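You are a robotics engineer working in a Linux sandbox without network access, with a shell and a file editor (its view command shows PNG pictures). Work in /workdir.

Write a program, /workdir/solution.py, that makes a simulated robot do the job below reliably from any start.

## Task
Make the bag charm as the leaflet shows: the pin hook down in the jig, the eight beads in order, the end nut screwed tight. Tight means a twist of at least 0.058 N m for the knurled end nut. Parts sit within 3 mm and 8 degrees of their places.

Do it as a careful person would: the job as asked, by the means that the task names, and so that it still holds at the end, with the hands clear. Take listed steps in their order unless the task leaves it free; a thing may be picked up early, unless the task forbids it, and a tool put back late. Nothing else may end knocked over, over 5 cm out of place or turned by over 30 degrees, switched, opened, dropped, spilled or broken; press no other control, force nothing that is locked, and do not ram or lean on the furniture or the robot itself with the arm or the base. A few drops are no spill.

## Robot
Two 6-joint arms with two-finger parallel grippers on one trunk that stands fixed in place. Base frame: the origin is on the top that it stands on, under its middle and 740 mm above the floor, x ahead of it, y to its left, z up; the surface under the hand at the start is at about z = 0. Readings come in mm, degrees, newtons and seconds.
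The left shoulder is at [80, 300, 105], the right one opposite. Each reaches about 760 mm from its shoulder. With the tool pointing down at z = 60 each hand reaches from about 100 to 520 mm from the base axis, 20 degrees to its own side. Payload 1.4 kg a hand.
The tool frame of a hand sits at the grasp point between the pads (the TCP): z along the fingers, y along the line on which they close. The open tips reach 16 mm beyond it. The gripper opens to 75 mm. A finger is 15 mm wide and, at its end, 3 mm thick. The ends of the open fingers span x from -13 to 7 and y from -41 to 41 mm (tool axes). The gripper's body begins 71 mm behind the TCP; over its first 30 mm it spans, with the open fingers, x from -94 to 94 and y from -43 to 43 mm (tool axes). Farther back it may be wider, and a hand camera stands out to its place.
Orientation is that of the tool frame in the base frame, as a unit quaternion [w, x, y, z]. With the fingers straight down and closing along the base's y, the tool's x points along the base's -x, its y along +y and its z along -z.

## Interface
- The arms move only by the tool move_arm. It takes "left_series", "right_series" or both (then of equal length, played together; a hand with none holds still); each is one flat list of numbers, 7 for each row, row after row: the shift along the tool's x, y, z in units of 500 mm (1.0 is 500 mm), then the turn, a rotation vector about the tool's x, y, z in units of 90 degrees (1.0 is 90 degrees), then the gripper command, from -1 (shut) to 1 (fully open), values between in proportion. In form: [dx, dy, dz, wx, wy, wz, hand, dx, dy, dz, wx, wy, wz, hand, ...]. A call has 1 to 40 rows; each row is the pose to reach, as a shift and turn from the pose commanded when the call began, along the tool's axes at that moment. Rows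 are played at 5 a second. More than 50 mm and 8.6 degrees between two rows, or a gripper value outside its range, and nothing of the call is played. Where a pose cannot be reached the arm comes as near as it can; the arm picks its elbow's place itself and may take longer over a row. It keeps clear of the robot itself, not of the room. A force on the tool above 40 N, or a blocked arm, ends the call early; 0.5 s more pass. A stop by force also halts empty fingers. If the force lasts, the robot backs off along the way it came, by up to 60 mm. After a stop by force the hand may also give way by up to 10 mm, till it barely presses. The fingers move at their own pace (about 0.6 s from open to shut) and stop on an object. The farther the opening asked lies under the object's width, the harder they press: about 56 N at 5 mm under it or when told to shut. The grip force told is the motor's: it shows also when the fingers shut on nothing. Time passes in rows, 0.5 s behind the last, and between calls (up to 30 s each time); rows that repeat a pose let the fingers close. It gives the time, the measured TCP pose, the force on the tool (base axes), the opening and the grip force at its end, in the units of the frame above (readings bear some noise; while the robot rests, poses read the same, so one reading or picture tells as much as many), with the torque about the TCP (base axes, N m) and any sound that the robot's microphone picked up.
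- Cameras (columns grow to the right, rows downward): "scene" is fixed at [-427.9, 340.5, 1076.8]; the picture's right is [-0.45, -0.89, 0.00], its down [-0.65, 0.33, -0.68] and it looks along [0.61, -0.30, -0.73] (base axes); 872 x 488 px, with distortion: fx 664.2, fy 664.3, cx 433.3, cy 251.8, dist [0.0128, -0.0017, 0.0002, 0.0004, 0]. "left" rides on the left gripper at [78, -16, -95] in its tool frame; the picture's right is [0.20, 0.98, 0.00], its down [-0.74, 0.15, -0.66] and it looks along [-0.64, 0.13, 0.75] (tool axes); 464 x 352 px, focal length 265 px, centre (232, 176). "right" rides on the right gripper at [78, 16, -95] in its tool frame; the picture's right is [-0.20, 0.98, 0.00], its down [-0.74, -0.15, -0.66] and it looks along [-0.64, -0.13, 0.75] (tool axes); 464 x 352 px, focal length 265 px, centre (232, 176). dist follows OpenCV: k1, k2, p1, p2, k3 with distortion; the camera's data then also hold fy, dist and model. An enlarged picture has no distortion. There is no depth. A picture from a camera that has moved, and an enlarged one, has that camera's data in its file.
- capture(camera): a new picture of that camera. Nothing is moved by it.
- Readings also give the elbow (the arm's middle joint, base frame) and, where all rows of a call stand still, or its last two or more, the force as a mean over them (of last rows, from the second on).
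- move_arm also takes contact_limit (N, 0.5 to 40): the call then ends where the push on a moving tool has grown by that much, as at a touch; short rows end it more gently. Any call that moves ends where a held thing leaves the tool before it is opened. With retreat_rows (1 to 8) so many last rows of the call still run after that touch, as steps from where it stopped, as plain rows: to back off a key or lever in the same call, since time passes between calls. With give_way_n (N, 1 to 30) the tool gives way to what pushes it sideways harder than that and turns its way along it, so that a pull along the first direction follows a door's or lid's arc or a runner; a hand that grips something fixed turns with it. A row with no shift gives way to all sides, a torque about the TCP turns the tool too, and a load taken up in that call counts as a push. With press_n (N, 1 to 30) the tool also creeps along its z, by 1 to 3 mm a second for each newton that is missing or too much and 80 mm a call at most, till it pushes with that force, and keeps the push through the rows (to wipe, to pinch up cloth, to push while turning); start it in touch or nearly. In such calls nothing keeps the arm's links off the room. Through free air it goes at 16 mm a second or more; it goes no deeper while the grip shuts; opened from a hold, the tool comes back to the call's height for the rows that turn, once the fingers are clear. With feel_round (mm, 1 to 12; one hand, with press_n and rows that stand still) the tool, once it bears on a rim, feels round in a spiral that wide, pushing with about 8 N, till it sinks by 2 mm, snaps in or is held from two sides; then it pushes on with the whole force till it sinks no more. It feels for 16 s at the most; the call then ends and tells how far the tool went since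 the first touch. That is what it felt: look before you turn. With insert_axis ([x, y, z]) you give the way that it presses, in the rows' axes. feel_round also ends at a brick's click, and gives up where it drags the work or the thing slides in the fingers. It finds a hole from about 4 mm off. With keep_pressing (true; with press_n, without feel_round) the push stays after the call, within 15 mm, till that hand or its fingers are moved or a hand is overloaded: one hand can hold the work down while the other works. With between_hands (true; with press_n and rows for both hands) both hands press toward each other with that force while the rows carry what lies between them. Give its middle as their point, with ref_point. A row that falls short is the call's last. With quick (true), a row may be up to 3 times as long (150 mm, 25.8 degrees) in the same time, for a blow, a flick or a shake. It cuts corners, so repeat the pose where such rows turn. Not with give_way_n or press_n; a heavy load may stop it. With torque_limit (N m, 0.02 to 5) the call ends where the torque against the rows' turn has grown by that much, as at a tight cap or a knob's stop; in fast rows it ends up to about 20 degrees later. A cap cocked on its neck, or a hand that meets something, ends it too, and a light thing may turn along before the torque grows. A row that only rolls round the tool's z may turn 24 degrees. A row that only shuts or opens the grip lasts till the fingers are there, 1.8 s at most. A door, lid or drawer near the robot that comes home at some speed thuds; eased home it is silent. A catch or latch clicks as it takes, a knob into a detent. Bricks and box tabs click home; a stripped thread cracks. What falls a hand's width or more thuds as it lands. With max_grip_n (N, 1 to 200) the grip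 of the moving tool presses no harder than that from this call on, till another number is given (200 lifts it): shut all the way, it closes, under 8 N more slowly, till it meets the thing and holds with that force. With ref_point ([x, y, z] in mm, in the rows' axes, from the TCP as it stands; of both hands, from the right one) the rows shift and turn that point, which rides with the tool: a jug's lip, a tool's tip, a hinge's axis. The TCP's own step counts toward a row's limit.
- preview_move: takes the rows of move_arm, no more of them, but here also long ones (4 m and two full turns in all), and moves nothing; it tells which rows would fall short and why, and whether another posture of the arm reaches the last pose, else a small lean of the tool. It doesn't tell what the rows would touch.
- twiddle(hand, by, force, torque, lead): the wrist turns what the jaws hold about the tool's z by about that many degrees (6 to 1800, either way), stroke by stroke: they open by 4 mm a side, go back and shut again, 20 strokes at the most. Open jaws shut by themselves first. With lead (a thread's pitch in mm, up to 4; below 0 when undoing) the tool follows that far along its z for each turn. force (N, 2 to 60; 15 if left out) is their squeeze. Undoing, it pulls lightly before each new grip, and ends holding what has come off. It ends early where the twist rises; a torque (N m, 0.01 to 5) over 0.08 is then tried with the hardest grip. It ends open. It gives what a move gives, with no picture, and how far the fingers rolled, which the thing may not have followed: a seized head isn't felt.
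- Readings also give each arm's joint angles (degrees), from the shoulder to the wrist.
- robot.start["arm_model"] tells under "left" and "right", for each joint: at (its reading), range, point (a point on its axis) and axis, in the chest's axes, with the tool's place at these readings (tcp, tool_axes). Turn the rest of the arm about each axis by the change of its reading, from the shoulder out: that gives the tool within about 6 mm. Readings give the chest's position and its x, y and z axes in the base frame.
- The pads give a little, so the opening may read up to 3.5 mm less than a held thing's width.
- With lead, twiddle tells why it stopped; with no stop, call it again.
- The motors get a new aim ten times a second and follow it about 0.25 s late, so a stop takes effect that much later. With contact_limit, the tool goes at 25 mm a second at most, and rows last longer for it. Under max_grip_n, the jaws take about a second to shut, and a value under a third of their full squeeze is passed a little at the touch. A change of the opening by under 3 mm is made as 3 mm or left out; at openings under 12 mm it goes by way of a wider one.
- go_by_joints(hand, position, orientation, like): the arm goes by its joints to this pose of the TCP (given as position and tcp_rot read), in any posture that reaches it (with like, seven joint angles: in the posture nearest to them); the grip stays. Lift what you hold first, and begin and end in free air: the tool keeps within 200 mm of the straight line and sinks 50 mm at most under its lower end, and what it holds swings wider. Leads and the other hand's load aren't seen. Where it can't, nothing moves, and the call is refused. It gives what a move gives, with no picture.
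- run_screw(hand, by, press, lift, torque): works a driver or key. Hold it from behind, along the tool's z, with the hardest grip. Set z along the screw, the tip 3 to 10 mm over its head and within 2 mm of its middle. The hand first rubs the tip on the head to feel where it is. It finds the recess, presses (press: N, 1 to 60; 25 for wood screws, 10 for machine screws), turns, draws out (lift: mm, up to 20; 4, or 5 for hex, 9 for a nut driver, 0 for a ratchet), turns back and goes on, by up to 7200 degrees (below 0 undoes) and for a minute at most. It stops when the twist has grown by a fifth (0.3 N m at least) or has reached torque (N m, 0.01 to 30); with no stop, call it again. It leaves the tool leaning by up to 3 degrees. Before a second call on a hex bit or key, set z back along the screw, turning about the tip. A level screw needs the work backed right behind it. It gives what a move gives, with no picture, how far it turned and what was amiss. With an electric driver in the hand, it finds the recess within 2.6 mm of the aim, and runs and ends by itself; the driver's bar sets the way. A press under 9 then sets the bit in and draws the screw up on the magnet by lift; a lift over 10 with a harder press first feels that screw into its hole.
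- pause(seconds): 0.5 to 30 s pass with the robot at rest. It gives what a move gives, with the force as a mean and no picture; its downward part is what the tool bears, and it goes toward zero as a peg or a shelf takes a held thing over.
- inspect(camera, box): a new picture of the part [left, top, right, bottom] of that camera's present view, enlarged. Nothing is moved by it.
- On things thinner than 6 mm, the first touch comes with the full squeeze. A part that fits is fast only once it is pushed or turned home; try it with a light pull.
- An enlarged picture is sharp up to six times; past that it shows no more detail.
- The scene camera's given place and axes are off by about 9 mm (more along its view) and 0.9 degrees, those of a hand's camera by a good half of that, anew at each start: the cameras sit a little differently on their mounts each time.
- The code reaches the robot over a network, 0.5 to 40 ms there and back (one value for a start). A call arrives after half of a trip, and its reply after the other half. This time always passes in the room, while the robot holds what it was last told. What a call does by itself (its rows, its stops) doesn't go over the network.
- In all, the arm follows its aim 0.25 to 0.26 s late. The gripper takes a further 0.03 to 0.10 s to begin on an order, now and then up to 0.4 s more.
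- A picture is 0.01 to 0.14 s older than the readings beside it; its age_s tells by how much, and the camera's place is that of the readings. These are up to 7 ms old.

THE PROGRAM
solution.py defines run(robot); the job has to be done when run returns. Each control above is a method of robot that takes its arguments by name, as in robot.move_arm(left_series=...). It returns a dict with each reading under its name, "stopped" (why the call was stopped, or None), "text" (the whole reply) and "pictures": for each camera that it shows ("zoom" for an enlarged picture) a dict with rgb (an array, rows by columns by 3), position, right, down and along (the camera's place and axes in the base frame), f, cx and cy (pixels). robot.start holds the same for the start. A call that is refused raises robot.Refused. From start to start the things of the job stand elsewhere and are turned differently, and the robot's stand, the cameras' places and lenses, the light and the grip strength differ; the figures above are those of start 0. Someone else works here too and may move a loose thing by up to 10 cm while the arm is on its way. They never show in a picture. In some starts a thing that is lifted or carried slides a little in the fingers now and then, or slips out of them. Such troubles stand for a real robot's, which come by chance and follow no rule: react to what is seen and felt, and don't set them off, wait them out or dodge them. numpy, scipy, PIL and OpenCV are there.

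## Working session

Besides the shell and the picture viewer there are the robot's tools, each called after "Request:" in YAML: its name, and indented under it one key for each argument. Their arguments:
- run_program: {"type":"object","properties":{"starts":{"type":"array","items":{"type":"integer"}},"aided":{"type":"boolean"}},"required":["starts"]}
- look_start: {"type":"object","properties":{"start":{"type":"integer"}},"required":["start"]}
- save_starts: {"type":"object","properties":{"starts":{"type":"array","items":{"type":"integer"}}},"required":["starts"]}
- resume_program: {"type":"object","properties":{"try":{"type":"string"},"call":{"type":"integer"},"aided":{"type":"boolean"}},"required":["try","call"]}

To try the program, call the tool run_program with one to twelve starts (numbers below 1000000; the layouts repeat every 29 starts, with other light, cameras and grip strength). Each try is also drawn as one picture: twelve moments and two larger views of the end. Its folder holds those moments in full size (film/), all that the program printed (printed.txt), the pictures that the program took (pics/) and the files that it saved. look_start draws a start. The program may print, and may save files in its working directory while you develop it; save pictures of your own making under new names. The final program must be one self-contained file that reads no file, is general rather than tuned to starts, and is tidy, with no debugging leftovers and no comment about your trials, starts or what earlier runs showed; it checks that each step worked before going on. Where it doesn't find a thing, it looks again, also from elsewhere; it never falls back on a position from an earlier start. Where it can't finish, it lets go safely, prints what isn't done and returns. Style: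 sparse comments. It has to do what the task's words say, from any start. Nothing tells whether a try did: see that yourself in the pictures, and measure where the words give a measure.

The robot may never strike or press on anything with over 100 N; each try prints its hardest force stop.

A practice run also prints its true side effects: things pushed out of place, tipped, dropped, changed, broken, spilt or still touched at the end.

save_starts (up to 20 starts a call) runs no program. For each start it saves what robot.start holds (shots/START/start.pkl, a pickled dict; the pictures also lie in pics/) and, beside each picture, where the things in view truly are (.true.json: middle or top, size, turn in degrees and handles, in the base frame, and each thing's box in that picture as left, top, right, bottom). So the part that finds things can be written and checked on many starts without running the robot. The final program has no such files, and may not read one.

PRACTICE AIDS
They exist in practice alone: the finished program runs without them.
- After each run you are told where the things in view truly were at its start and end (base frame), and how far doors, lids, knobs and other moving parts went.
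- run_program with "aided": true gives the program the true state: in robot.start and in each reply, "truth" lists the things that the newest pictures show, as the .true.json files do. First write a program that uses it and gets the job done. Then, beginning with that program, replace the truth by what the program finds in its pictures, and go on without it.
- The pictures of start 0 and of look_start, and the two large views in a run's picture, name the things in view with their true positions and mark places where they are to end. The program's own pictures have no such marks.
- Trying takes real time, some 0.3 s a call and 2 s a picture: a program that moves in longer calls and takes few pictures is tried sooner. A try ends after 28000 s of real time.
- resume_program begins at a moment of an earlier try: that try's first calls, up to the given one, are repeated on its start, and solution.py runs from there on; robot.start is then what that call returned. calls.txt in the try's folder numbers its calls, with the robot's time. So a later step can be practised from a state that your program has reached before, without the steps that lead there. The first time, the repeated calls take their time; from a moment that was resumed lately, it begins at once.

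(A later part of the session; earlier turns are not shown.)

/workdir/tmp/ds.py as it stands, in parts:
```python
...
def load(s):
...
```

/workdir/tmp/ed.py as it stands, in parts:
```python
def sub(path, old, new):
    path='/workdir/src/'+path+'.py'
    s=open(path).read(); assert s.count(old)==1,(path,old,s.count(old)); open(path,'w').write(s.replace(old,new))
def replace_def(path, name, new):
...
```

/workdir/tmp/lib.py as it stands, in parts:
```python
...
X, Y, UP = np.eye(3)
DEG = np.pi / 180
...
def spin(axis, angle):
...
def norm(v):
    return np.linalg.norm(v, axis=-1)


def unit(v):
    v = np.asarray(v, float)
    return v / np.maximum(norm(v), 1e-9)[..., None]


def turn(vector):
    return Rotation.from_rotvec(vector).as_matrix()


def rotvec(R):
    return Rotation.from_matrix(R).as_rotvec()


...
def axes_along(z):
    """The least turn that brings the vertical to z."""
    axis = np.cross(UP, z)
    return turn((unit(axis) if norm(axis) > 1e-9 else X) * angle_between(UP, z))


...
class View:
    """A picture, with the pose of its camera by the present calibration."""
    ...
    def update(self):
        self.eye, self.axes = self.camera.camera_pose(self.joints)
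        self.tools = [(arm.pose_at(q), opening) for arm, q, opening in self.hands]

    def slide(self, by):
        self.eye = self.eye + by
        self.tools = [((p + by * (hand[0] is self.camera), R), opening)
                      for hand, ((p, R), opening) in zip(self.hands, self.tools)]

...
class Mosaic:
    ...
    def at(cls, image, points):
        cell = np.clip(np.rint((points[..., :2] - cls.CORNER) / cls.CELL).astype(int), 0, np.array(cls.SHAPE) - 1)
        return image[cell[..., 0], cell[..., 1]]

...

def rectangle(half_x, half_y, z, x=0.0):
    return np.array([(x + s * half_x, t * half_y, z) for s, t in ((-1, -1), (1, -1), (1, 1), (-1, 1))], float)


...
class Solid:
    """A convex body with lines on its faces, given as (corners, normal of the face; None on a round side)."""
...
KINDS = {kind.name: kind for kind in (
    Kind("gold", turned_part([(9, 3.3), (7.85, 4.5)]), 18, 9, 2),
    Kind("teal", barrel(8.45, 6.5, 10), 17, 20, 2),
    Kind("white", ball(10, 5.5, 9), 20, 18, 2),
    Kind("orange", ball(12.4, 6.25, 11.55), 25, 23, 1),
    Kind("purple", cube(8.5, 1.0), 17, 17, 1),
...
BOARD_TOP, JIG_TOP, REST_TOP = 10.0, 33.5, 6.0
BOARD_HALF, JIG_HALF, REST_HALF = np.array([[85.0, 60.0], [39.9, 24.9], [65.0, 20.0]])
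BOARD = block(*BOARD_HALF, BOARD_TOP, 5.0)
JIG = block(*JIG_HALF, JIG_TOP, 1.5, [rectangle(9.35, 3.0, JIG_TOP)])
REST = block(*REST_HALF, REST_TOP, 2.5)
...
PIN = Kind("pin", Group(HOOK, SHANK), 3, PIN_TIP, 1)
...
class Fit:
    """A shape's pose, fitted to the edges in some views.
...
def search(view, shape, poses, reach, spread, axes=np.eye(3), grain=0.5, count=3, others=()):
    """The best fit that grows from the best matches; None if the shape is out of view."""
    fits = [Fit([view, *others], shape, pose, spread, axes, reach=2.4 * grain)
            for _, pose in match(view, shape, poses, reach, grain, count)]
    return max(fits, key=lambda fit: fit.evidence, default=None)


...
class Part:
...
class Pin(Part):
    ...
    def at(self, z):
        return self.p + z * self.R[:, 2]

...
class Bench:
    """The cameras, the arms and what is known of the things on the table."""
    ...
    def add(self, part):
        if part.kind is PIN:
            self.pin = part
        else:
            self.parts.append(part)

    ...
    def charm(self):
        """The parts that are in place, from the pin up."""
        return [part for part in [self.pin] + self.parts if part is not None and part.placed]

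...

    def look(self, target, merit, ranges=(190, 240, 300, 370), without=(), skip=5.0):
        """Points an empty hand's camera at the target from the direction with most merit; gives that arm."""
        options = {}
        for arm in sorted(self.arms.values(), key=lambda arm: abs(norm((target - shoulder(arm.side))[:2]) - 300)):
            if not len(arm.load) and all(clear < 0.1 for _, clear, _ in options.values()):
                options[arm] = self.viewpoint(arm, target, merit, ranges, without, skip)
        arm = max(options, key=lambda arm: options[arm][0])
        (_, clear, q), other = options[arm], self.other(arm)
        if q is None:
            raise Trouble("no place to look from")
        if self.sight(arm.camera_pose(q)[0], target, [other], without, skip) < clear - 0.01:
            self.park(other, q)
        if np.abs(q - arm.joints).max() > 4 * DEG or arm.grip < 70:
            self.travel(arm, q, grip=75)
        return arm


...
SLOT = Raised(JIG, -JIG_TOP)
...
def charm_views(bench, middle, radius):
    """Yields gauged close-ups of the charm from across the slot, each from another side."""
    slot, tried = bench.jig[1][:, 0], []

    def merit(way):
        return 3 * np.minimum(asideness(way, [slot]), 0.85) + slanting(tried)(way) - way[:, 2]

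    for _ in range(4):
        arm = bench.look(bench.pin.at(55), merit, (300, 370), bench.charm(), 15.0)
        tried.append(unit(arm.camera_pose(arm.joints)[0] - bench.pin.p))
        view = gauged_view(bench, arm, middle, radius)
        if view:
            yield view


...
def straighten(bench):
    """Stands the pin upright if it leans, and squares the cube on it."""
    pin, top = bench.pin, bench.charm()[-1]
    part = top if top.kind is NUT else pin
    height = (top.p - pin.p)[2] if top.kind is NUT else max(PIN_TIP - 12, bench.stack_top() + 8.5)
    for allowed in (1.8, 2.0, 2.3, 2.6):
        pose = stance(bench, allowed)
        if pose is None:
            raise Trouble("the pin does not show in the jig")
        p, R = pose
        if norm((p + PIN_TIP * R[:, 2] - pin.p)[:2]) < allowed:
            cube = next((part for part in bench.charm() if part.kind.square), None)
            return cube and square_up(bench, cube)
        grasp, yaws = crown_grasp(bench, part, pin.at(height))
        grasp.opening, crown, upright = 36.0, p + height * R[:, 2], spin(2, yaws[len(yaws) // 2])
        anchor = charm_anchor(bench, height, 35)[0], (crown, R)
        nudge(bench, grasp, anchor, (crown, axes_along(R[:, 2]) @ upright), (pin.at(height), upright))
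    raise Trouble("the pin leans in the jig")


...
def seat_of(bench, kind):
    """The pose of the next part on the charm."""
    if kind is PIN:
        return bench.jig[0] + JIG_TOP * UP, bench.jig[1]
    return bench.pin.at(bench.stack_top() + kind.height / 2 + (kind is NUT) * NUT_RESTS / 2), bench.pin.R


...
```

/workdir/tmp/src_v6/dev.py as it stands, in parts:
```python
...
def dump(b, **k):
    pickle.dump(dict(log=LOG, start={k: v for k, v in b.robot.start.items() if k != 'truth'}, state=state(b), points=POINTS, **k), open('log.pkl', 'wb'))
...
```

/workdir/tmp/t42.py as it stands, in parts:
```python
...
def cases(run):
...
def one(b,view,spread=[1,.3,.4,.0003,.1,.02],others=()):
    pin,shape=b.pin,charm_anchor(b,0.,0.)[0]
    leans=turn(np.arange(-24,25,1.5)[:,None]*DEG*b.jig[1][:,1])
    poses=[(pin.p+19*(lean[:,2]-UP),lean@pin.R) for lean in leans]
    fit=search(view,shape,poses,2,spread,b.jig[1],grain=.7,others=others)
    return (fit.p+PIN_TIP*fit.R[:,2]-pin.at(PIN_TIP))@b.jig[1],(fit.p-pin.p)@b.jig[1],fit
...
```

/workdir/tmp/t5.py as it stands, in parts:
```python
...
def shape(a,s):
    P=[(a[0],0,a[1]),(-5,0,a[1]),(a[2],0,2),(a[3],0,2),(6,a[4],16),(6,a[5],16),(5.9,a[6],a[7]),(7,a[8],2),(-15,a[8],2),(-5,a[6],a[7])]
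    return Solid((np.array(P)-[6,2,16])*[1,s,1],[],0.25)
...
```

View /workdir/tmp/o.png

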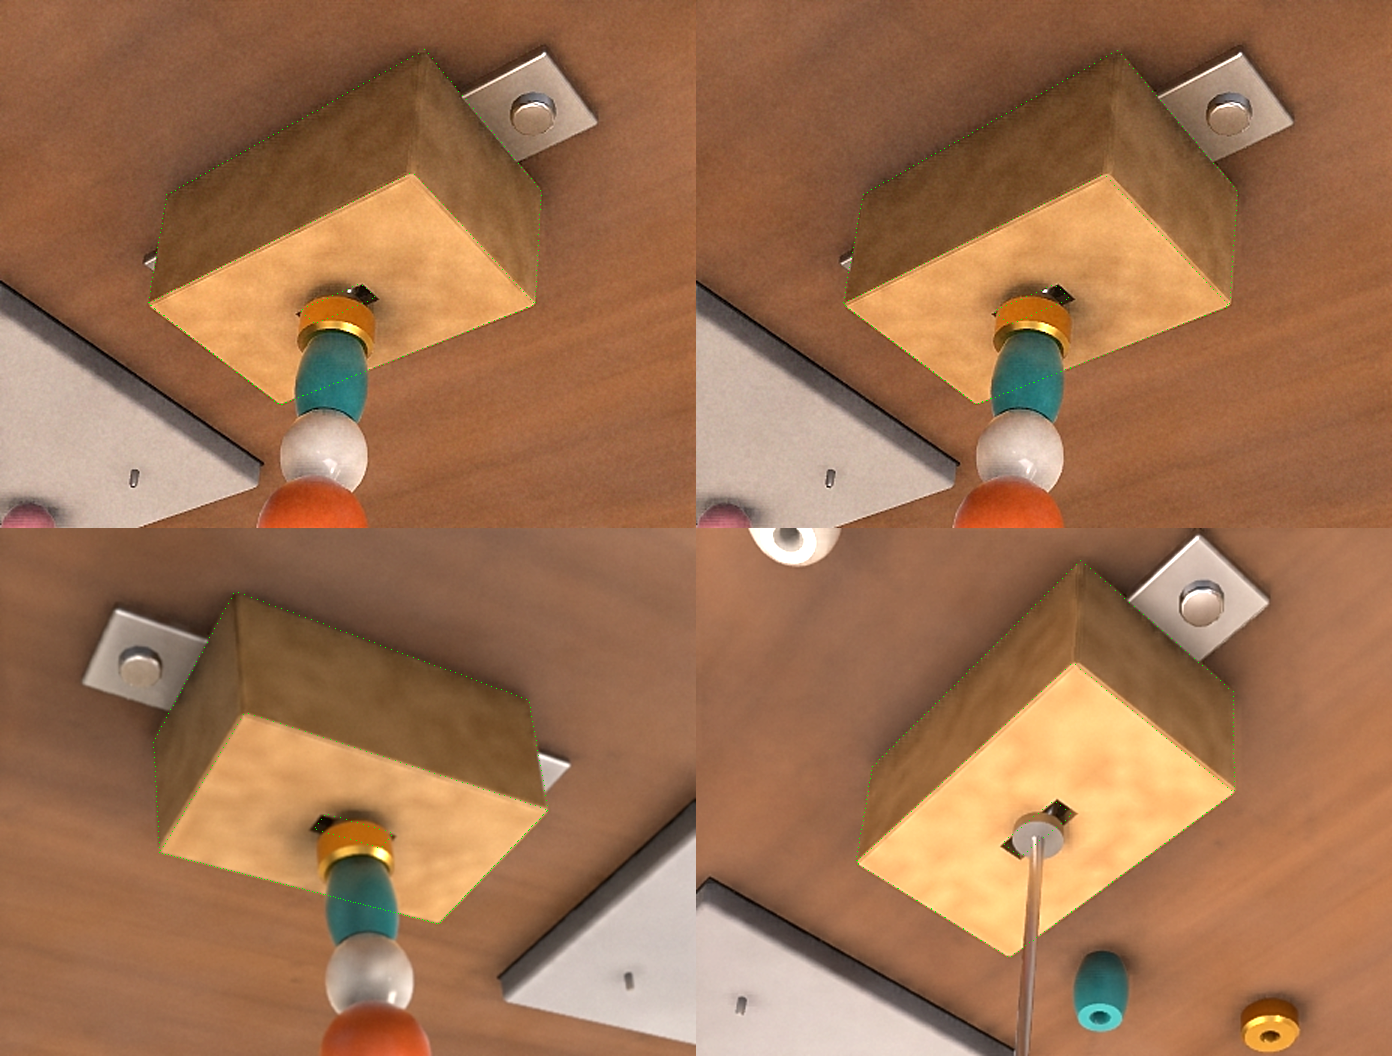

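```bash
cd /workdir && export OMP_NUM_THREADS=1 OPENBLAS_NUM_THREADS=1 && cd tmp && cat > t44.py <<'E'
from t42 import *
# cache the cases
out=[]
for run in ('030_173','030_161','030_170','030_153','030_157','030_146','029_121','029_125','029_133','029_140','029_117','029_124','028_11','028_15','028_19','028_26'):
    seen=set()
    for b,name,tr,pairs in cases(run):
        T=re.findall(r'\[([^\]]*)\] y\S+ t(\d+)',tr)
        for g,view in pairs:
            if not T or (name in seen and name.startswith('traced')): continue
            seen.add(name)
            out.append(dict(run=run,name=name,t=int(T[0][1]),pos=[np.array(x[0].split(),float) for x in T],jig=b.jig,pin=b.pin.pose,levels=[(p.kind.name,p.p,p.R) for p in b.charm()[1:]],
               views=[dict(rgb=v.rgb,f=v.f,centre=v.centre,eye=v.eye,axes=v.axes) for v in (g,view)]))
pickle.dump(out,open('stance.pkl','wb')); print(len(out))
E
python t44.py; grep -n "class View" -A62 ../src/vision.py
```

```text
65
55:class View:
56-    """A picture, with the pose of its camera by the present calibration."""
57-
58-    def __init__(self, camera, picture, table):
59-        self.camera, self.table = camera, table
60-        self.rgb = np.ascontiguousarray(picture["rgb"])
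61-        self.f, self.centre = picture["f"], np.array([picture["cx"], picture["cy"]])
62-        self.size = np.array(self.rgb.shape[1::-1])
63-        self.joints = camera.picture_joints(picture)
64-        self.hands, self.fields = [], {}
65-        self.update()
66-
67-    def update(self):
68-        self.eye, self.axes = self.camera.camera_pose(self.joints)
69-        self.tools = [(arm.pose_at(q), opening) for arm, q, opening in self.hands]
70-
71-    def slide(self, by):
72-        self.eye = self.eye + by
73-        self.tools = [((p + by * (hand[0] is self.camera), R), opening)
74-                      for hand, ((p, R), opening) in zip(self.hands, self.tools)]
75-
76-    def covered(self, points):
77-        hidden = np.zeros(len(points), bool)
78-        for pose, opening in self.tools:
79-            if norm(pose[0] - points[0]) < norm(self.eye - points[0]) + 50:
80-                hidden |= behind_fingers(self.eye, points, pose, opening)
81-        return hidden
82-
83-    def colours(self, blur=0.7):
84-        return log_colours(cv2.GaussianBlur(self.rgb.astype(np.float32), (0, 0), blur)) - self.table.astype(np.float32)
85-
86-    def depth(self, points):
87-        return (points - self.eye) @ self.axes[:, 2]
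88-
89-    def project(self, points):
90-        v = (points - self.eye) @ self.axes
91-        return v[..., :2] / np.maximum(v[..., 2:], 1.0) * self.f + self.centre
92-
93-    def inside(self, uv, border=0):
94-        return np.all((uv > border) & (uv < self.size - border), -1)
95-
96-    def ray(self, uv):
97-        v = (np.asarray(uv) - self.centre) / self.f
98-        return unit(v @ self.axes[:, :2].T + self.axes[:, 2])
99-
100-    def on_level(self, uv, z):
101-        ray = self.ray(uv)
102-        return self.eye + ray * ((z - self.eye[2]) / np.minimum(ray[..., 2], -1e-3))[..., None]
103-
104-
105-def is_tint(colours, name, within):
106-    return norm(colours[..., 1:] - np.array(TINTS[name], np.float32)) < within
107-
108-
109-def find_leaflet(views, around=None):
110-    """Place and yaw of the leaflet's lower edge: printed paper with table before and beside it."""
111-    slope = np.array([0, np.sin(LEAFLET_LEAN), np.cos(LEAFLET_LEAN)])
112-    half = LEAFLET_WIDTH / 2
113-    x, up = grid(np.linspace(8 - half, half - 8, 11), [6, 40, 90, 150, 210, 260, 290])
114-    sheet = x[:, None] * X + up[:, None] * slope
115-    edge = np.array([x * X - 9 * Y for x in np.linspace(5 - half, half - 5, 24)])
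116-    sides = np.array([s * (half + 9) * X + up * slope for s in (-1, 1) for up in np.linspace(0, 150, 10)])
117-    maps = []
```

```bash
cd /workdir && export OMP_NUM_THREADS=1 OPENBLAS_NUM_THREADS=1 && cd tmp && cat > t45.py <<'E'
from t42 import *
C=pickle.load(open('stance.pkl','rb'))
def mk(d):
    v=View.__new__(View); vars(v).update(d); v.size=np.array(v.rgb.shape[1::-1]); v.fields={}; v.hands=[]; v.tools=[]; return v
def bench(c):
    b=Bench.__new__(Bench); b.jig=c['jig']; b.pin=Pin(c['pin']); b.pin.placed=True; b.parts=[]
    for k,p,R in c['levels']: b.parts.append(Part(KINDS[k],(p,R))); b.parts[-1].placed=True
    return b
def chamfered(hx,hy,H,c,low=0.0,lines='both',gap=1.5):
    rings=[rectangle(hx-c,hy-c,0),rectangle(hx,hy-c,-c),rectangle(hx-c,hy,-c),rectangle(hx,hy-c,-H+low),rectangle(hx-c,hy,-H+low)]
    L=[]
    if lines in('both','top'): L.append((rings[0],UP))
    if lines in('both','side'):
        for s in (-1,1):
            L.append((np.array([[s*hx,c-hy,-c],[s*hx,hy-c,-c]]),s*X)); L.append((np.array([[c-hx,s*hy,-c],[hx-c,s*hy,-c]]),s*Y))
    L.append((rectangle(9.35,3.0,0),UP))
    S=Solid(np.concatenate(rings),L,gap)
    return S
def run(shape,spread=(3,3,3,.03,.03,.03),reach=1.2,sel=lambda c:c['t']==0,show=False,twice=False,share=1.0,sp2=[1,.3,.4,.0003,.1,.02]):
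    E=[]
    for c in filter(sel,C):
        b=bench(c); g,view=map(mk,c['views']); p,R=seat_of(b,PIN)
        fit=search(g,shape,[(p,R)],10,[8,8,3,.003,.003,.003],axes_along(unit(p-g.eye)),grain=.3)
        g.slide(p-fit.p); jig=Fit([g],shape,(p,R),list(spread),reach=reach)
        if twice: jig=Fit([g],shape,jig.pose,list(spread),reach=.7,prior=(p,R))
        swing=turn(share*rotvec(R@jig.R.T))
        view.slide(p+swing@(g.eye-jig.p)-view.eye); view.axes=swing@view.axes
        tip,foot,f=one(b,view,sp2); E.append([tip[0],foot[2],jig.score,norm(rotvec(swing))/DEG,f.score])
        if show: print(c['run'],c['name'],np.array(E[-1]),unit(view.eye-p)@R,[x-c['pos'][0] for x in c['pos'][1:]])
    E=np.array(E); a=np.abs(E[:,0])
    return 'n%d rms %.2f med %.2f p90 %.2f max %.1f z %.2f score %.3f swing %.2f charm %.3f'%(len(E),np.sqrt((a**2).mean()),np.median(a),np.percentile(a,90),a.max(),*E[:,1:].mean(0))
if __name__=='__main__':
    print('old',run(SLOT)); print('old twice',run(SLOT,twice=True)); print('old share .6',run(SLOT,share=.6)); print('none',run(SLOT,share=0))
    for H in (33.5,34):
      for c,lines in ((.5,'side'),(1,'side'),(.5,'top'),(1,'both'),(.7,'both')):
        print(H,c,lines,run(chamfered(40,25,H,c,0,lines)),flush=True)
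E
python t45.py
```

```text
old n57 rms 1.20 med 0.46 p90 1.73 max 4.7 z 1.34 score 0.616 swing 0.70 charm 0.491
old twice n57 rms 1.20 med 0.46 p90 1.71 max 4.7 z 1.33 score 0.616 swing 0.70 charm 0.490
old share .6 n57 rms 1.09 med 0.52 p90 1.55 max 3.9 z 1.27 score 0.616 swing 0.42 charm 0.496
none n57 rms 1.17 med 0.66 p90 1.77 max 3.4 z 1.15 score 0.616 swing 0.00 charm 0.503
33.5 0.5 side n57 rms 0.86 med 0.41 p90 1.31 max 3.3 z 0.81 score 0.677 swing 0.47 charm 0.502
33.5 1 side n57 rms 0.75 med 0.43 p90 1.26 max 2.2 z -0.21 score 0.697 swing 0.37 charm 0.510
33.5 0.5 top n57 rms 1.34 med 0.61 p90 2.00 max 4.8 z 0.87 score 0.592 swing 0.82 charm 0.496
33.5 1 both n57 rms 0.92 med 0.51 p90 1.38 max 3.0 z -0.28 score 0.612 swing 0.42 charm 0.509
33.5 0.7 both n57 rms 0.82 med 0.51 p90 1.37 max 2.3 z 0.32 score 0.655 swing 0.42 charm 0.507
34 0.5 side n57 rms 1.08 med 0.53 p90 1.36 max 5.0 z 0.99 score 0.652 swing 0.60 charm 0.496
34 1 side n57 rms 0.85 med 0.38 p90 1.30 max 3.2 z 0.14 score 0.675 swing 0.45 charm 0.508
34 0.5 top n57 rms 2.18 med 1.02 p90 3.83 max 6.3 z 0.59 score 0.572 swing 0.85 charm 0.493
34 1 both n57 rms 0.89 med 0.50 p90 1.47 max 2.3 z 0.02 score 0.595 swing 0.47 charm 0.508
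34 0.7 both n57 rms 0.89 med 0.47 p90 1.53 max 2.5 z 0.48 score 0.635 swing 0.52 charm 0.505
```

```bash
cd /workdir && export OMP_NUM_THREADS=1 OPENBLAS_NUM_THREADS=1 && cd tmp && cat > t46.py <<'E'
from t45 import *
for a in ((40,25,33.5,.85),(40,25,33,1),(40,25,33,.85),(40,25,33.5,1.2),(39.85,24.85,33.5,.85),(40.15,25.15,33.5,1)):
    print(a,run(chamfered(*a,0,'side')),flush=True)
S=chamfered(40,25,33.5,1,0,'side')
print('share .7',run(S,share=.7)); print('twice',run(S,twice=True))
print(run(S,show=True,sel=lambda c:c['t']>0))
print(run(S,show=True,sel=lambda c:c['t']==0 and c['name'][:5] in('screw','start')))
E
python t46.py; grep -n "JIG\b\|JIG_HALF\|SLOT" ../src/{survey,find,scene,calib,vision}.py
```

```text
(40, 25, 33.5, 0.85) n57 rms 0.77 med 0.44 p90 1.28 max 2.5 z 0.14 score 0.695 swing 0.38 charm 0.509
(40, 25, 33, 1) n57 rms 0.84 med 0.45 p90 1.16 max 3.1 z -0.59 score 0.702 swing 0.41 charm 0.508
(40, 25, 33, 0.85) n57 rms 0.77 med 0.40 p90 1.18 max 2.6 z -0.25 score 0.703 swing 0.37 charm 0.510
(40, 25, 33.5, 1.2) n57 rms 0.73 med 0.43 p90 1.22 max 1.9 z -0.63 score 0.692 swing 0.40 charm 0.509
(39.85, 24.85, 33.5, 0.85) n57 rms 0.88 med 0.50 p90 1.24 max 3.8 z -0.26 score 0.690 swing 0.39 charm 0.506
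(40.15, 25.15, 33.5, 1) n57 rms 0.74 med 0.37 p90 1.36 max 1.9 z 0.22 score 0.698 swing 0.42 charm 0.510
share .7 n57 rms 0.82 med 0.48 p90 1.39 max 2.4 z -0.15 score 0.697 swing 0.26 charm 0.510
twice n57 rms 0.75 med 0.43 p90 1.26 max 2.2 z -0.22 score 0.697 swing 0.38 charm 0.510
030_173 screw10 [-3.65  0.11  0.67  0.4   0.53] [0.54 0.58 0.61] [array([ 1.,  0., 40.]), array([ 0., -1., 85.])]
030_173 screw10 [-3.36  0.17  0.66  0.48  0.53] [0.54 0.58 0.61] [array([ 1.,  0., 40.]), array([ 0., -1., 85.])]
030_170 screw10 [3.17 0.09 0.64 0.75 0.48] [0.31 0.73 0.6 ] [array([ 0.,  1., 40.]), array([ 0.,  2., 85.])]
030_170 screw10 [2.78 0.35 0.64 0.28 0.49] [-0.34  0.65  0.68] [array([ 0.,  1., 40.]), array([ 0.,  2., 85.])]
029_140 screw10 [3.71 0.57 0.67 0.97 0.55] [0.18 0.79 0.59] [array([ 0.,  0., 45.])]
029_140 screw10 [3.72 0.58 0.67 1.09 0.54] [0.19 0.79 0.59] [array([ 0.,  0., 45.])]
028_15 screw10 [ 2.31 -0.19  0.66  0.43  0.5 ] [0.18 0.8  0.58] [array([ 1.,  1., 40.]), array([ 0.,  2., 85.])]
028_15 screw10 [ 2.08 -0.14  0.67  0.45  0.5 ] [0.18 0.8  0.58] [array([ 1.,  1., 40.]), array([ 0.,  2., 85.])]
n8 rms 3.15 med 3.26 p90 3.71 max 3.7 z 0.19 score 0.660 swing 0.61 charm 0.513
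030_173 start_nut10 [-0.31 -0.04  0.67  0.48  0.52] [0.54 0.59 0.6 ] [array([ 0.,  1., 40.]), array([ 0.,  0., 89.])]
030_173 screw10 [1.34 0.31 0.65 0.57 0.53] [0.54 0.59 0.6 ] [array([ 1.,  1., 40.]), array([ 0.,  1., 85.])]
030_173 screw10 [1.17 0.18 0.65 0.54 0.53] [0.54 0.59 0.6 ] [array([ 1.,  1., 40.]), array([ 0.,  1., 85.])]
030_161 start_nut10 [-1.17  0.37  0.69  0.39  0.43] [-0.42  0.67  0.61] [array([ 0., -1., 40.]), array([ 0.,  0., 89.])]
030_161 start_nut10 [-1.13  0.46  0.68  0.43  0.42] [-0.42  0.67  0.61] [array([ 0., -1., 40.]), array([ 0.,  0., 89.])]
030_161 screw10 [-0.09  0.86  0.69  0.24  0.44] [-0.42  0.67  0.61] [array([ 1.,  1., 40.]), array([ 0.,  1., 85.])]
030_170 start_nut10 [-0.59 -0.51  0.68  0.75  0.45] [0.43 0.67 0.6 ] [array([ 0.,  0., 40.]), array([ 0.,  0., 89.])]
029_121 start_nut10 [-0.55 -1.09  0.67  0.22  0.41] [0.38 0.59 0.71] [array([ 0.,  0., 40.]), array([ 0.,  0., 89.])]
029_121 screw10 [ 0.42 -0.87  0.65  0.35  0.43] [0.38 0.59 0.72] [array([ 0.,  0., 40.]), array([ 0.,  0., 85.])]
029_125 screw10 [ 0.82 -0.12  0.67  0.41  0.53] [-0.47  0.52  0.71] [array([ 0.,  0., 40.]), array([ 0.,  0., 85.])]
029_133 start_nut10 [ 0.65 -0.25  0.69  0.14  0.4 ] [0.38 0.6  0.71] [array([-1.,  0., 40.]), array([ 0.,  0., 89.])]
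029_133 screw10 [ 0.99 -0.    0.66  0.19  0.48] [0.15 0.69 0.71] [array([-1.,  1., 40.]), array([ 0.,  0., 85.])]
029_140 start_nut10 [0.01 0.23 0.7  0.49 0.5 ] [0.42 0.69 0.59] []
029_117 start_nut10 [1.08 0.5  0.71 0.27 0.45] [-0.43  0.68  0.6 ] [array([ 0.,  0., 40.])]
029_117 screw10 [ 1.21 -0.44  0.7   0.42  0.48] [-0.43  0.68  0.6 ] [array([ 0.,  0., 40.]), array([ 0.,  0., 85.])]
028_11 start_nut10 [-0.38 -0.67  0.67  0.33  0.4 ] [-0.33 -0.62  0.71] [array([-1.,  1., 40.]), array([ 0.,  0., 89.])]
028_11 screw10 [ 1.36 -0.49  0.65  0.61  0.37] [-0.2  -0.67  0.71] [array([ 0.,  1., 40.]), array([-1.,  0., 85.])]
028_19 start_nut10 [ 0.52 -0.36  0.77  0.4   0.5 ] [0.38 0.6  0.7 ] [array([ 0.,  0., 40.]), array([ 0.,  0., 89.])]
028_19 screw10 [ 1.62 -0.31  0.75  0.48  0.52] [0.27 0.66 0.7 ] [array([ 0.,  0., 40.]), array([ 0.,  0., 85.])]
028_26 start_nut10 [ 0.06 -0.54  0.68  0.18  0.49] [-0.37  0.6   0.71] [array([ 0.,  0., 40.]), array([ 0.,  0., 89.])]
028_26 screw10 [ 0.35 -0.69  0.68  0.16  0.53] [-0.37  0.59  0.72] [array([ 0.,  0., 40.]), array([ 0.,  0., 85.])]
n21 rms 0.89 med 0.65 p90 1.34 max 1.6 z -0.17 score 0.683 swing 0.38 charm 0.467
../src/survey.py:109:    jigs = best(high.rectangles(woodiness(high), JIG_HALF, 3), JIG)
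```

```bash
cd /workdir && export OMP_NUM_THREADS=1 OPENBLAS_NUM_THREADS=1 && PYTHONPATH=tmp python - <<'E'
from ed import *
replace_def('shapes','block','''
def block(half_x, half_y, height, gap):
    top = rectangle(half_x, half_y, height)
    return Solid(np.r_[top, top * [1, 1, 0]], [(top, UP)], gap)


def slotted_block(half_x, half_y, height, slot):
    """A block whose edges are chamfered by a millimetre."""
    rims = [rectangle(half_x - a, half_y - b, height - 1) for a, b in ((0, 1), (1, 0))]
    lines = [(rims[0][[1, 2]], X), (rims[0][[0, 3]], -X), (rims[1][[2, 3]], Y), (rims[1][[0, 1]], -Y)]
    points = np.concatenate(rims + [rim * [1, 1, 0] for rim in rims] + [rectangle(half_x - 1, half_y - 1, height)])
    return Solid(points, lines + [(rectangle(*slot, height), UP)], 1.5)
''')
sub('shapes',"[39.9, 24.9]","[40.0, 25.0]")
sub('shapes',"JIG = block(*JIG_HALF, JIG_TOP, 1.5, [rectangle(9.35, 3.0, JIG_TOP)])","JIG = slotted_block(*JIG_HALF, JIG_TOP, (9.35, 3.0))")
sub('shapes',"def rectangle(half_x, half_y, z, x=0.0):\n    return np.array([(x + s * half_x,","def rectangle(half_x, half_y, z):\n    return np.array([(s * half_x,")
sub('scene','''    def look(self, target, merit, ranges=(190, 240, 300, 370), without=(), skip=5.0):
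        """Points an empty hand's camera at the target from the direction with most merit; gives that arm."""
''','''    def look(self, target, merit, ranges=(190, 240, 300, 370), without=(), skip=5.0, either=False):
        """Points an empty hand's camera at the target from the direction with most merit; gives that arm.

        The arm that is better placed is taken if it sees the target clearly, unless either is asked for.
        """
''')
sub('scene',"if not len(arm.load) and all(clear < 0.1 for _, clear, _ in options.values()):","if not len(arm.load) and (either or all(clear < 0.1 for _, clear, _ in options.values())):")
sub('job',"arm = bench.look(bench.pin.at(55), merit, (300, 370), bench.charm(), 15.0)","arm = bench.look(bench.pin.at(55), merit, (300, 370), bench.charm(), 15.0, either=bool(tried))")
sub('job',"grasp.opening, crown, upright = 36.0, p + height * R[:, 2], spin(2, yaws[len(yaws) // 2])","crown = np.r_[p[:2], JIG_TOP] + height * R[:, 2]\n        grasp.opening, upright = 36.0, spin(2, yaws[len(yaws) // 2])")
E
grep -n "rectangle(" src/{vision,survey,find,shapes,job,calib}.py; ./build.sh tmp/lib.py; cd tmp; python -c "
from t45 import *
print(run(SLOT))"; cat ../src/survey.py
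```

```text
src/shapes.py:13:def rectangle(half_x, half_y, z):
src/shapes.py:133:    lines = [(rectangle(half - chamfer, half - chamfer, half) @ R.T, R @ UP) for R in faces]
src/shapes.py:138:    top = rectangle(half_x, half_y, height)
src/shapes.py:144:    rims = [rectangle(half_x - a, half_y - b, height - 1) for a, b in ((0, 1), (1, 0))]
src/shapes.py:146:    points = np.concatenate(rims + [rim * [1, 1, 0] for rim in rims] + [rectangle(half_x - 1, half_y - 1, height)])
src/shapes.py:147:    return Solid(points, lines + [(rectangle(*slot, height), UP)], 1.5)
n57 rms 0.75 med 0.43 p90 1.26 max 2.2 z -0.21 score 0.697 swing 0.37 charm 0.510


# -------------------------------------------------------------- the survey

# inward turn, radius, height, swing and tilt of the poses that each arm looks from
SURVEY = [(-25, 200, 190, 0, 12), (15, 200, 190, 0, 12), (55, 200, 190, 0, 12), (95, 200, 190, 10, 15),
          (85, 300, 160, -55, 15), (65, 340, 180, 45, 22), (50, 400, 200, -10, 28), (25, 300, 130, 55, 25),
          (5, 380, 170, -10, 20), (-5, 330, 130, 75, 10)]
OUTSKIRTS = [(130, 200, 190, 0, 20), (100, 330, 190, 20, 25), (30, 470, 170, 0, 35), (0, 470, 170, 0, 35),
             (-30, 370, 190, 0, 25), (-70, 230, 190, 0, 15), (-120, 200, 190, 0, 15)]


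def scene_tiles(bench):
    return [bench.zoom(bench.scene, uv, 2.7) for uv in itertools.product((145, 436, 727), (81, 244, 407))]


def look_round(bench, poses):
    """Yields the view from each of these poses of each arm."""
    for arm in bench.arms.values():
        bench.park(bench.other(arm))
        for pose in poses:
            q = bench.polar_pose(arm, *pose)
            if q is not None:
                bench.travel(arm, q, grip=75)
                yield bench.capture(arm)
    bench.park(arm)


def gather_views(bench):
    """Wide views, close-ups of beads and fingertip sightings from all three cameras."""
    for arm in bench.arms.values():
        bench.park(arm)
    wide, close, tips = scene_tiles(bench), [], []
    for number, view in enumerate(look_round(bench, SURVEY)):
        arm = view.camera
        wide.append(view)
        spots = [uv for _, uv, _ in colour_blobs(view, bench.hidden(view))]
        close += [bench.zoom(arm, uv, 6) for uv in spots if norm(view.on_level(uv, 10) - view.eye) < 480]
        for sign in (-1, 1) if number % 3 == 1 else ():
            p, R = arm.pose
            tips.append(fingertip(bench.close_up(arm, p + R @ [4, sign * 39, 12], 20), sign))
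    return wide, close, [tip for tip in tips if tip]


def upright_poses(kind, p):
    return [(p, spin(2, yaw * DEG)) for yaw in (range(0, 90, 10) if kind.square else [0])]


def calibrate(bench, wide, close, tips):
    """Calibrates the arms and cameras on the beads, and gives those."""
    blobs = [(view, name, uv) for view in wide for name, uv, _ in colour_blobs(view, bench.hidden(view))]
    beads = calibrate_roughly(bench.cameras, blobs, tips)
    for reach in (6, 2):
        sightings = []
        for view in close + [view for view in wide if view.camera is bench.scene]:
            view.update()
            for kind, mark in beads:
                p = mark.state[:3]
                if view.inside(view.project(p), 12 * view.f / view.depth(p)):
                    fit = search(view, kind.shape, upright_poses(kind, p), reach, [6, 6, 6, 0.01, 0.01, 1], count=2)
                    if fit and fit.score > 0.38:
                        sightings.append(Sighting(view, mark, view.project(fit.p), 0.5))
            view.fields.clear()
        for kind, mark in beads:
            mark.level, mark.doubt = rest_level(kind, mark.state[2] - 2), 0.5
        if len(sightings) < 12:
            raise Trouble("too few beads are in view to calibrate on")
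        adjust(bench.cameras, sightings, tips)
    for view in wide + close:
        view.update()
    return [Part(kind, mark.pose) for kind, mark in beads if any(s.mark is mark for s in sightings)]


def fit_fixture(views, masks, shape, pose):
    def shows(view, mask):
        uv = view.project(pose[0] + 15 * UP)
        return view.inside(uv, 20) and not mask[int(uv[1]), int(uv[0])] and 50 < view.depth(pose[0]) < 2 * view.f

    views = [view for view, mask in zip(views, masks) if shows(view, mask)]
    return Fit(views, shape, Fit(views, shape, pose, LYING_FLAT, reach=7).pose, LYING_FLAT, reach=2.5)


def woodiness(mosaic):
    colours = mosaic.colours
    return np.clip(-4 * (colours[..., 1] + colours[..., 2]), 0, 1) * is_tint(colours, "wood", 0.3) * (colours[..., 0] > -0.2)


def clutter_map(bench, mosaic):
    """Distances to the large unknown things: where no view shows bare table."""
    flat = mosaic.places * [1, 1, 0]
    known = [to_fixture(flat, *fixture) for fixture in bench.fixtures()] + [to_feet(flat) - 10]
    unknown = (mosaic.seen & ~mosaic.bare & (np.min(known, 0) > 8)).astype(np.uint8)
    large = cv2.morphologyEx(unknown, cv2.MORPH_OPEN, cv2.getStructuringElement(cv2.MORPH_ELLIPSE, (13, 13)))
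    return np.maximum(cv2.distanceTransform(1 - large, cv2.DIST_L2, 5) * mosaic.CELL - 10, 0)


def find_fixtures(bench, views):
    """Finds the leaflet, the boards, the jig, the pin's rest and the clutter."""
    for _ in range(2):
        bench.leaflet = find_leaflet(views[:9] + views[9::2], bench.leaflet)[0]
    bench.leaflet_doubt = 15.0
    masks = [bench.hidden(view) for view in views]
    low, high = Mosaic(views, masks, 9), Mosaic(views, masks, JIG_TOP)

    def best(found, shape):
        fits = [fit_fixture(views, masks, shape, pose) for _, pose in found]
        return sorted([fit for fit in fits if fit.score > 0.2], key=lambda fit: -fit.score)

    jigs = best(high.rectangles(woodiness(high), JIG_HALF, 3), JIG)
    if not jigs:
        raise Trouble("the jig was not found")
    bench.jig = jigs[0].pose
    grey = is_tint(low.colours, "grey", 0.17) & (low.colours[..., 0] > 0)
    bench.boards = [fit.pose for fit in best(low.rectangles(grey, BOARD_HALF, 3), BOARD)[:2]]
    wood = woodiness(low) * (to_fixture(low.places, bench.jig, JIG_BOXES) > 12)
    bench.rest = next((fit.pose for fit in best(low.rectangles(wood, REST_HALF, 2), REST)), None)
    bench.clutter = clutter_map(bench, low)
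    for view in views:
        view.fields.clear()


def survey(bench):
    bench.leaflet = find_leaflet([bench.make_view(bench.scene, bench.robot.start["pictures"]["scene"])])[0]
    wide, close, tips = gather_views(bench)
    bench.parts = calibrate(bench, wide, close, tips)
    bench.views = wide
    find_fixtures(bench, wide)
```

```bash
cd /workdir && for r in 161 170; do grep -v "^ *[0-9]* c[0-9]*  *go " runs/030_start$r/out.txt | grep -B42 -m1 "MISHAP" | grep -v spot_held | cut -c1-210; echo; done
```

```text
 686 c390   measure(grasp(right hp[-1.6  0.5 13.9] axis[0.34 0.   0.94] open33) [181.18 -51.35 184.03] 30 (,([181.18 -51.35 180.03],arr))) -> ([181.22 -51.34 199.93],arr)
 686 c390  align(grasp(right hp[-0.1 -0.2 12.7] axis[ 0.34 -0.    0.94] open33) [181.18 -51.35 200.53] arr [181.18 -51.35 184.03] 30 (,([181.18 -51.35 180.03],arr))) -> arr
 695 c397   measure(grasp(right hp[-2.3  1.  14.4] axis[0.34 0.01 0.94] open33) [181.18 -51.35 184.03] 30 (,([181.18 -51.35 180.03],arr))) -> ([180.84 -50.23 194.74],arr)
 705 c405   measure(grasp(right hp[-3.3  0.9 13.7] axis[ 0.34 -0.    0.94] open33) [181.18 -51.35 184.03] 30 (,([181.18 -51.35 180.03],arr))) -> ([181.47 -48.66 192.85],arr)
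 765 c418   measure(grasp(right hp[-6.   0.9 15.2] axis[ 0.37 -0.    0.93] open33) [181.18 -51.35 184.03] 30 (,([181.18 -51.35 180.03],arr))) -> ([181.71 -57.1  192.64],arr)
 807 c424   measure(grasp(right hp[-0.3  0.5 14.3] axis[ 0.32 -0.03  0.95] open33) [181.18 -51.35 184.03] 30 (,([181.18 -51.35 180.03],arr))) -> ([182.07 -49.53 194.49],arr)
 818 c434   measure(grasp(right hp[-2.7  0.1 13.7] axis[0.34 0.   0.94] open33) [181.18 -51.35 184.03] 30 (,([181.18 -51.35 180.03],arr))) -> ([182.65 -48.37 193.04],arr)
 828 c444   measure(grasp(right hp[-4.5 -0.3 15.1] axis[0.35 0.   0.94] open33) [181.18 -51.35 184.03] 30 (,([181.18 -51.35 180.03],arr))) -> ([181.12 -55.32 193.78],arr)
 831 c449   measure(grasp(right hp[ 0.2 -0.5 13.8] axis[0.35 0.   0.94] open33) [181.18 -51.35 184.03] 30 (,([181.18 -51.35 180.03],arr))) -> ([180.37 -48.74 192.79],arr)
 831 c449  align(grasp(right hp[-2.3  1.  14.4] axis[0.34 0.01 0.94] open33) [181.18 -51.35 193.53] arr [181.18 -51.35 184.03] 30 (,([181.18 -51.35 180.03],arr))) TROUBLE the purple part stays 3.6 mm off its li
 831 c449 MISHAP thread the purple part stays 3.6 mm off its line

   0 c0 STEP take_stock
   2 c1  park(left) -> None
   4 c2  park(right) -> None
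  11 c11  park(right) -> None
  50 c78  park(left) -> None
  83 c125  park(right) -> None
 251 c157  hunt(nut [29] None 3) -> nut@[176.5 -34.1   7.6] z[0. 0. 1.]
 251 c157 jig [282.11 148.75   0.02] 89.7167597946834 rest [454.86 -68.69  -0.02] teal@[386.1 227.5  10.2] z[0. 0. 1.] teal@[196.  126.1   9.9] z[0. 0. 1.] purple@[457.8 132.    8.4] z[0. 0. 1.] orange@[212.1 1
 252 c158 TRUTH 
 252 c158 checkpoint take_stock0
 252 c158 STEP stand_pin
 269 c162   examine_pin([454.86 -68.69  21.48] [ 0.3   0.95 -0.  ]) -> True
 269 c162  find_pin() -> None
 292 c162  plan(pin@[473.2  -8.6  21.5] z[-0.3  -0.96 -0.  ]) -> grasp(left hp[32.3  0.  21.3] axis[-0.94  0.   -0.34] open19)
 300 c163   park(right [-1.    0.9   0.94  1.08 -0.58  0.83]) -> None
 304 c165   refit(pin@[473.2  -8.6  21.5] z[-0.3  -0.96 -0.  ] (v135)) -> None
 307 c169   refit(pin@[474.9  -9.5  21.6] z[-0.29 -0.96 -0.01] (v135,v136)) -> None
 309 c171       shut left 25 -> 2.2
 311 c172  take(grasp(left hp[32.3  0.  21.3] axis[-0.94  0.   -0.34] open19)) -> None
 315 c173  carry(grasp(left hp[33.1 -0.7 21.1] axis[-0.94  0.   -0.34] open19)) -> (arr,[282.11 148.75  33.52])
 327 c179   measure(grasp(left hp[33.1 -0.7 21.1] axis[-0.94  0.   -0.34] open19) [282.11 148.75  51.52] 36 (,([282.11 148.75  33.52],arr))) -> ([282.36 151.22  65.07],arr)
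 335 c184   measure(grasp(left hp[34.8  1.  18.6] axis[-0.93 -0.   -0.36] open19) [282.11 148.75  51.52] 36 (,([282.11 148.75  33.52],arr))) -> ([281.31 147.71  64.61],arr)
 340 c188   measure(grasp(left hp[36.1 -0.  20.2] axis[-0.93  0.01 -0.37] open19) [282.11 148.75  51.52] 36 (,([282.11 148.75  33.52],arr))) -> ([278.14 144.1   70.32],arr)
 346 c193   measure(grasp(left hp[32.  -6.  21.4] axis[-0.93  0.01 -0.36] open19) [282.11 148.75  51.52] 36 (,([282.11 148.75  33.52],arr))) -> ([285.17 154.2   63.92],arr)
 354 c198   measure(grasp(left hp[34.5 -0.5 19.6] axis[-0.93 -0.   -0.36] open19) [282.11 148.75  51.52] 36 (,([282.11 148.75  33.52],arr))) -> ([276.63 141.48  68.57],arr)
 358 c201   measure(grasp(left hp[31.1 -7.7 21.6] axis[-0.93  0.   -0.37] open19) [282.11 148.75  51.52] 36 (,([282.11 148.75  33.52],arr))) -> ([286.8  154.92  63.59],arr)
 363 c204   measure(grasp(left hp[34.6 -0.5 19.5] axis[-0.93  0.01 -0.36] open19) [282.11 148.75  51.52] 36 (,([282.11 148.75  33.52],arr))) -> ([277.62 143.19  68.99],arr)
 363 c204  align(grasp(left hp[33.1 -0.7 21.1] axis[-0.94  0.   -0.34] open19) [282.11 148.75  66.52] arr [282.11 148.75  51.52] 36 (,([282.11 148.75  33.52],arr))) TROUBLE the pin part stays 7.3 mm off its lin
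 363 c204 MISHAP stand_pin the pin part stays 7.3 mm off its line
```

```bash
cd /workdir && awk '$2 ~ /^c/ {c=substr($2,2)+0; if (c>=173 && c<=240) print}' runs/030_start170/out.txt | cut -c1-230 | sed -e 's/grasp(left hp/(hp/; s/axis\[[^]]*\]//; s/open[0-9]*)//; s/\[282.11 148.75  51.52\] 36 (,(\[282.11 148.75  33.52\],arr)))//' | grep -v "spot_held" | head -48;  awk '$2 ~ /^c/ {c=substr($2,2)+0; if (c>=380 && c<=449) print}' runs/030_start161/out.txt | sed -e 's/grasp(right hp/(hp/; s/axis\[[^]]*\]//; s/open[0-9]*)//; s/\[181.18 -51.35 184.03\] 30 (,(\[181.18 -51.35 180.03\],arr)))//' | grep -v "spot_held" | cut -c1-200
```

```text
 315 c173  carry((hp[33.1 -0.7 21.1]  ) -> (arr,[282.11 148.75  33.52])
 319 c176       go left [279.9 156.9 104.8] err [-0.4 -0.8 -0.7] F [-1.2, 0.7, -0.7] open 2.2
 327 c179   measure((hp[33.1 -0.7 21.1]    -> ([282.36 151.22  65.07],arr)
 332 c182       go left [279.  152.5 105.7] err [-0.4  0.2 -0.1] F [0.8, -0.2, -1.3] open 2.2
 335 c184   measure((hp[34.8  1.  18.6]    -> ([281.31 147.71  64.61],arr)
 337 c186       go left [279.2 153.1 107.6] err [0.2 0.4 0.5] F [-0.7, -0.6, -2.5] open 2.2
 340 c188   measure((hp[36.1 -0.  20.2]    -> ([278.14 144.1   70.32],arr)
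 344 c191       go left [282.8 158.8 104.1] err [-0.3  0.5 -1. ] F [-0.1, -2.2, -0.9] open 2.2
 346 c193   measure((hp[32.  -6.  21.4]    -> ([285.17 154.2   63.92],arr)
 350 c196       go left [279.8 154.  105.7] err [-0.6 -1.2 -0.3] F [-0.1, 1.0, -0.7] open 2.2
 354 c198   measure((hp[34.5 -0.5 19.6]    -> ([276.63 141.48  68.57],arr)
 356 c199       go left [284.4 160.1 103.4] err [ 0.   0.  -0.5] F [-1.3, -1.0, 0.8] open 2.2
 358 c201   measure((hp[31.1 -7.7 21.6]    -> ([286.8  154.92  63.59],arr)
 360 c202       go left [279.5 154.  105.8] err [ 0.1  0.6 -0. ] F [0.8, 1.4, 0.2] open 2.2
 363 c204   measure((hp[34.6 -0.5 19.5]    -> ([277.62 143.19  68.99],arr)
 363 c204  align((hp[33.1 -0.7 21.1]   [282.11 148.75  66.52] arr  TROUBLE the pin part stays 7.3 mm off its line
 363 c204 MISHAP stand_pin the pin part stays 7.3 mm off its line
 363 c204 STEP traced
 370 c205     plan(pin@[312.5 590.2   4.5] z[ 0.64 -0.77  0.  ]) -> (hp[28.   0.  34.6]  
 370 c205    handy_way(left [351.1  544.26   0.  ] pin@[474.7  -8.4  21.5] z[-0.29 -0.96 -0.  ]) -> ([ 0.64 -0.77  0.  ],1.00)
 374 c205     plan(pin@[ 280.  -360.     4.5] z[0. 1. 0.]) -> grasp(right hp[29.7  0.  32. ]  
 374 c205    handy_way(right [ 280. -300.    0.] pin@[474.7  -8.4  21.5] z[-0.29 -0.96 -0.  ]) -> ([0. 1. 0.],1.00)
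 388 c206      park(right [-0.95  0.93  0.87  1.05 -0.6   0.89]) -> None
 393 c207     carry((hp[31.1 -7.8 21.5]  ) -> (arr,[469.33  -8.5   17.64])
 396 c209       go left [459.7 -43.9  29.7] err [-0.3 -0.2 -0.4] F [-2.6, 4.8, -0.8] open 2.2
 398 c212    put_down((hp[31.1 -7.8 21.5]  ) -> None
 398 c212   let_go() -> None
 402 c213   park(left) -> None
 402 c213   park(right) -> None
 402 c213  recover() -> None
 403 c214 TRUTH 
 403 c214 checkpoint traced0
 403 c214 STEP stand_pin
 421 c218   examine_pin([451.89 -65.9   18.68] [-0.29 -0.96  0.  ]) -> True
 421 c218  find_pin() -> None
 436 c218  plan(pin@[474.1  -7.3  21.5] z[-0.3  -0.96 -0.  ]) -> (hp[32.3  0.  21.3]  
 443 c219   park(right [-1.    0.91  0.93  1.08 -0.58  0.83]) -> None
 447 c221   refit(pin@[474.1  -7.3  21.5] z[-0.3  -0.96 -0.  ] (v153)) -> None
 449 c224       go left [452.3 -45.8  39.8] err [-0.1  0.5 -1.5] F [2.4, -4.7, -0.5] open 19.3
 450 c225   refit(pin@[476.   -7.6  21.4] z[-0.28 -0.96 -0.03] (v153,v154)) -> None
 453 c228       go left [462.4 -42.9  27.4] err [ 0.5 -0.   1. ] F [0.0, -3.7, 4.3] open 19.0
 455 c229       shut left 25 -> 2.2
 457 c230  take((hp[32.3  0.  21.3]  ) -> None
 462 c231  carry((hp[32.2  0.3 19.5]  ) -> (arr,[282.11 148.75  33.52])
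 464 c233       go left [279.3 155.4 103.5] err [ 0.3  0.3 -0.1] F [1.1, -0.3, 0.4] open 2.2
 474 c236   measure((hp[32.2  0.3 19.5]    -> ([280.66 152.56  65.06],arr)
 477 c239       go left [282.  150.2 105. ] err [-0.9  0.1 -0.6] F [2.1, 2.2, 0.9] open 2.2
 673 c380  carry((hp[-0.1 -0.2 12.7]  ) -> (arr,[181.18 -51.35 134.03])
 676 c382       go right [181.  -55.8 212.4] err [-0.3  0.1 -0.2] F [0.6, 2.1, 2.2] open 16.5
 681 c385   measure((hp[-0.1 -0.2 12.7]    -> ([180.19 -49.36 199.72],arr)
 685 c388       go right [181.7 -57.6 213.1] err [ 0.5 -0.8 -0.4] F [1.0, 2.4, 1.0] open 16.5
 686 c390   measure((hp[-1.6  0.5 13.9]    -> ([181.22 -51.34 199.93],arr)
 686 c390  align((hp[-0.1 -0.2 12.7]   [181.18 -51.35 200.53] arr  -> arr
 689 c393       go right [182.  -58.4 206.3] err [-0.4  0.4  0.2] F [-1.1, -2.3, -4.5] open 16.5
 695 c397   measure((hp[-2.3  1.  14.4]    -> ([180.84 -50.23 194.74],arr)
 696 c398       go right [181.9 -59.2 205.3] err [ 0.1 -0.3 -0.2] F [1.8, 2.8, 3.1] open 16.5
 705 c405   measure((hp[-3.3  0.9 13.7]    -> ([181.47 -48.66 192.85],arr)
 706 c406       go right [181.5 -62.5 205.4] err [ 0.4 -0.1  0.4] F [-0.5, 1.2, 0.5] open 16.5
 765 c418   measure((hp[-6.   0.9 15.2]    -> ([181.71 -57.1  192.64],arr)
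 767 c420       go right [182.  -56.2 206.9] err [ 0.4 -0.3 -0.3] F [-0.5, -2.0, -1.3] open 16.5
 807 c424   measure((hp[-0.3  0.5 14.3]    -> ([182.07 -49.53 194.49],arr)
 809 c427       go right [181.  -58.6 205.5] err [0.9 0.8 0.1] F [-0.3, -1.1, -0.3] open 16.5
 818 c434   measure((hp[-2.7  0.1 13.7]    -> ([182.65 -48.37 193.04],arr)
 821 c437       go right [180.3 -60.9 206. ] err [0.  0.9 0.7] F [-1.3, -0.9, -1.8] open 16.5
 828 c444   measure((hp[-4.5 -0.3 15.1]    -> ([181.12 -55.32 193.78],arr)
 830 c447       go right [180.6 -55.9 206.5] err [-0.4  0.1  0.1] F [0.7, 0.7, 1.1] open 16.5
 831 c449   measure((hp[ 0.2 -0.5 13.8]    -> ([180.37 -48.74 192.79],arr)
 831 c449  align((hp[-2.3  1.  14.4]   [181.18 -51.35 193.53] arr  TROUBLE the purple part stays 3.6 mm off its line
 831 c449 MISHAP thread the purple part stays 3.6 mm off its line
 831 c449 STEP traced
```

```bash
cd /workdir && export OMP_NUM_THREADS=1 OPENBLAS_NUM_THREADS=1 && cd tmp && python - <<'E'
import pickle,glob
for r,lo,hi in (('030_start170',182,204),('030_start161',393,449)):
    L=pickle.load(open('/workdir/runs/'+r+'/log.pkl','rb'))['log']
    print(r,[(e['n'],e['call'],e['side'][0]) for e in L if lo<=e['call']<=hi])
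E
python show.py w340 030_170 139-150
```

```text
030_start170 [(139, 183, 'l'), (140, 184, 'r'), (141, 187, 'l'), (142, 188, 'r'), (143, 192, 'l'), (144, 193, 'r'), (145, 197, 'l'), (146, 198, 'r'), (147, 200, 'l'), (148, 201, 'r'), (149, 203, 'l'), (150, 204, 'r')]
030_start161 [(196, 394, 'r'), (197, 395, 'l'), (198, 397, 'l'), (199, 399, 'r'), (200, 400, 'l'), (201, 401, 'l'), (202, 403, 'l'), (203, 405, 'l'), (204, 407, 'r'), (205, 408, 'l'), (206, 410, 'l'), (207, 412, 'l'), (208, 414, 'l'), (209, 416, 'l'), (210, 418, 'l'), (211, 421, 'r'), (212, 422, 'l'), (213, 424, 'l'), (214, 428, 'r'), (215, 429, 'l'), (216, 430, 'l'), (217, 432, 'l'), (218, 434, 'l'), (219, 438, 'r'), (220, 439, 'l'), (221, 441, 'l'), (222, 442, 'l'), (223, 444, 'l'), (224, 448, 'r'), (225, 449, 'l')]
```

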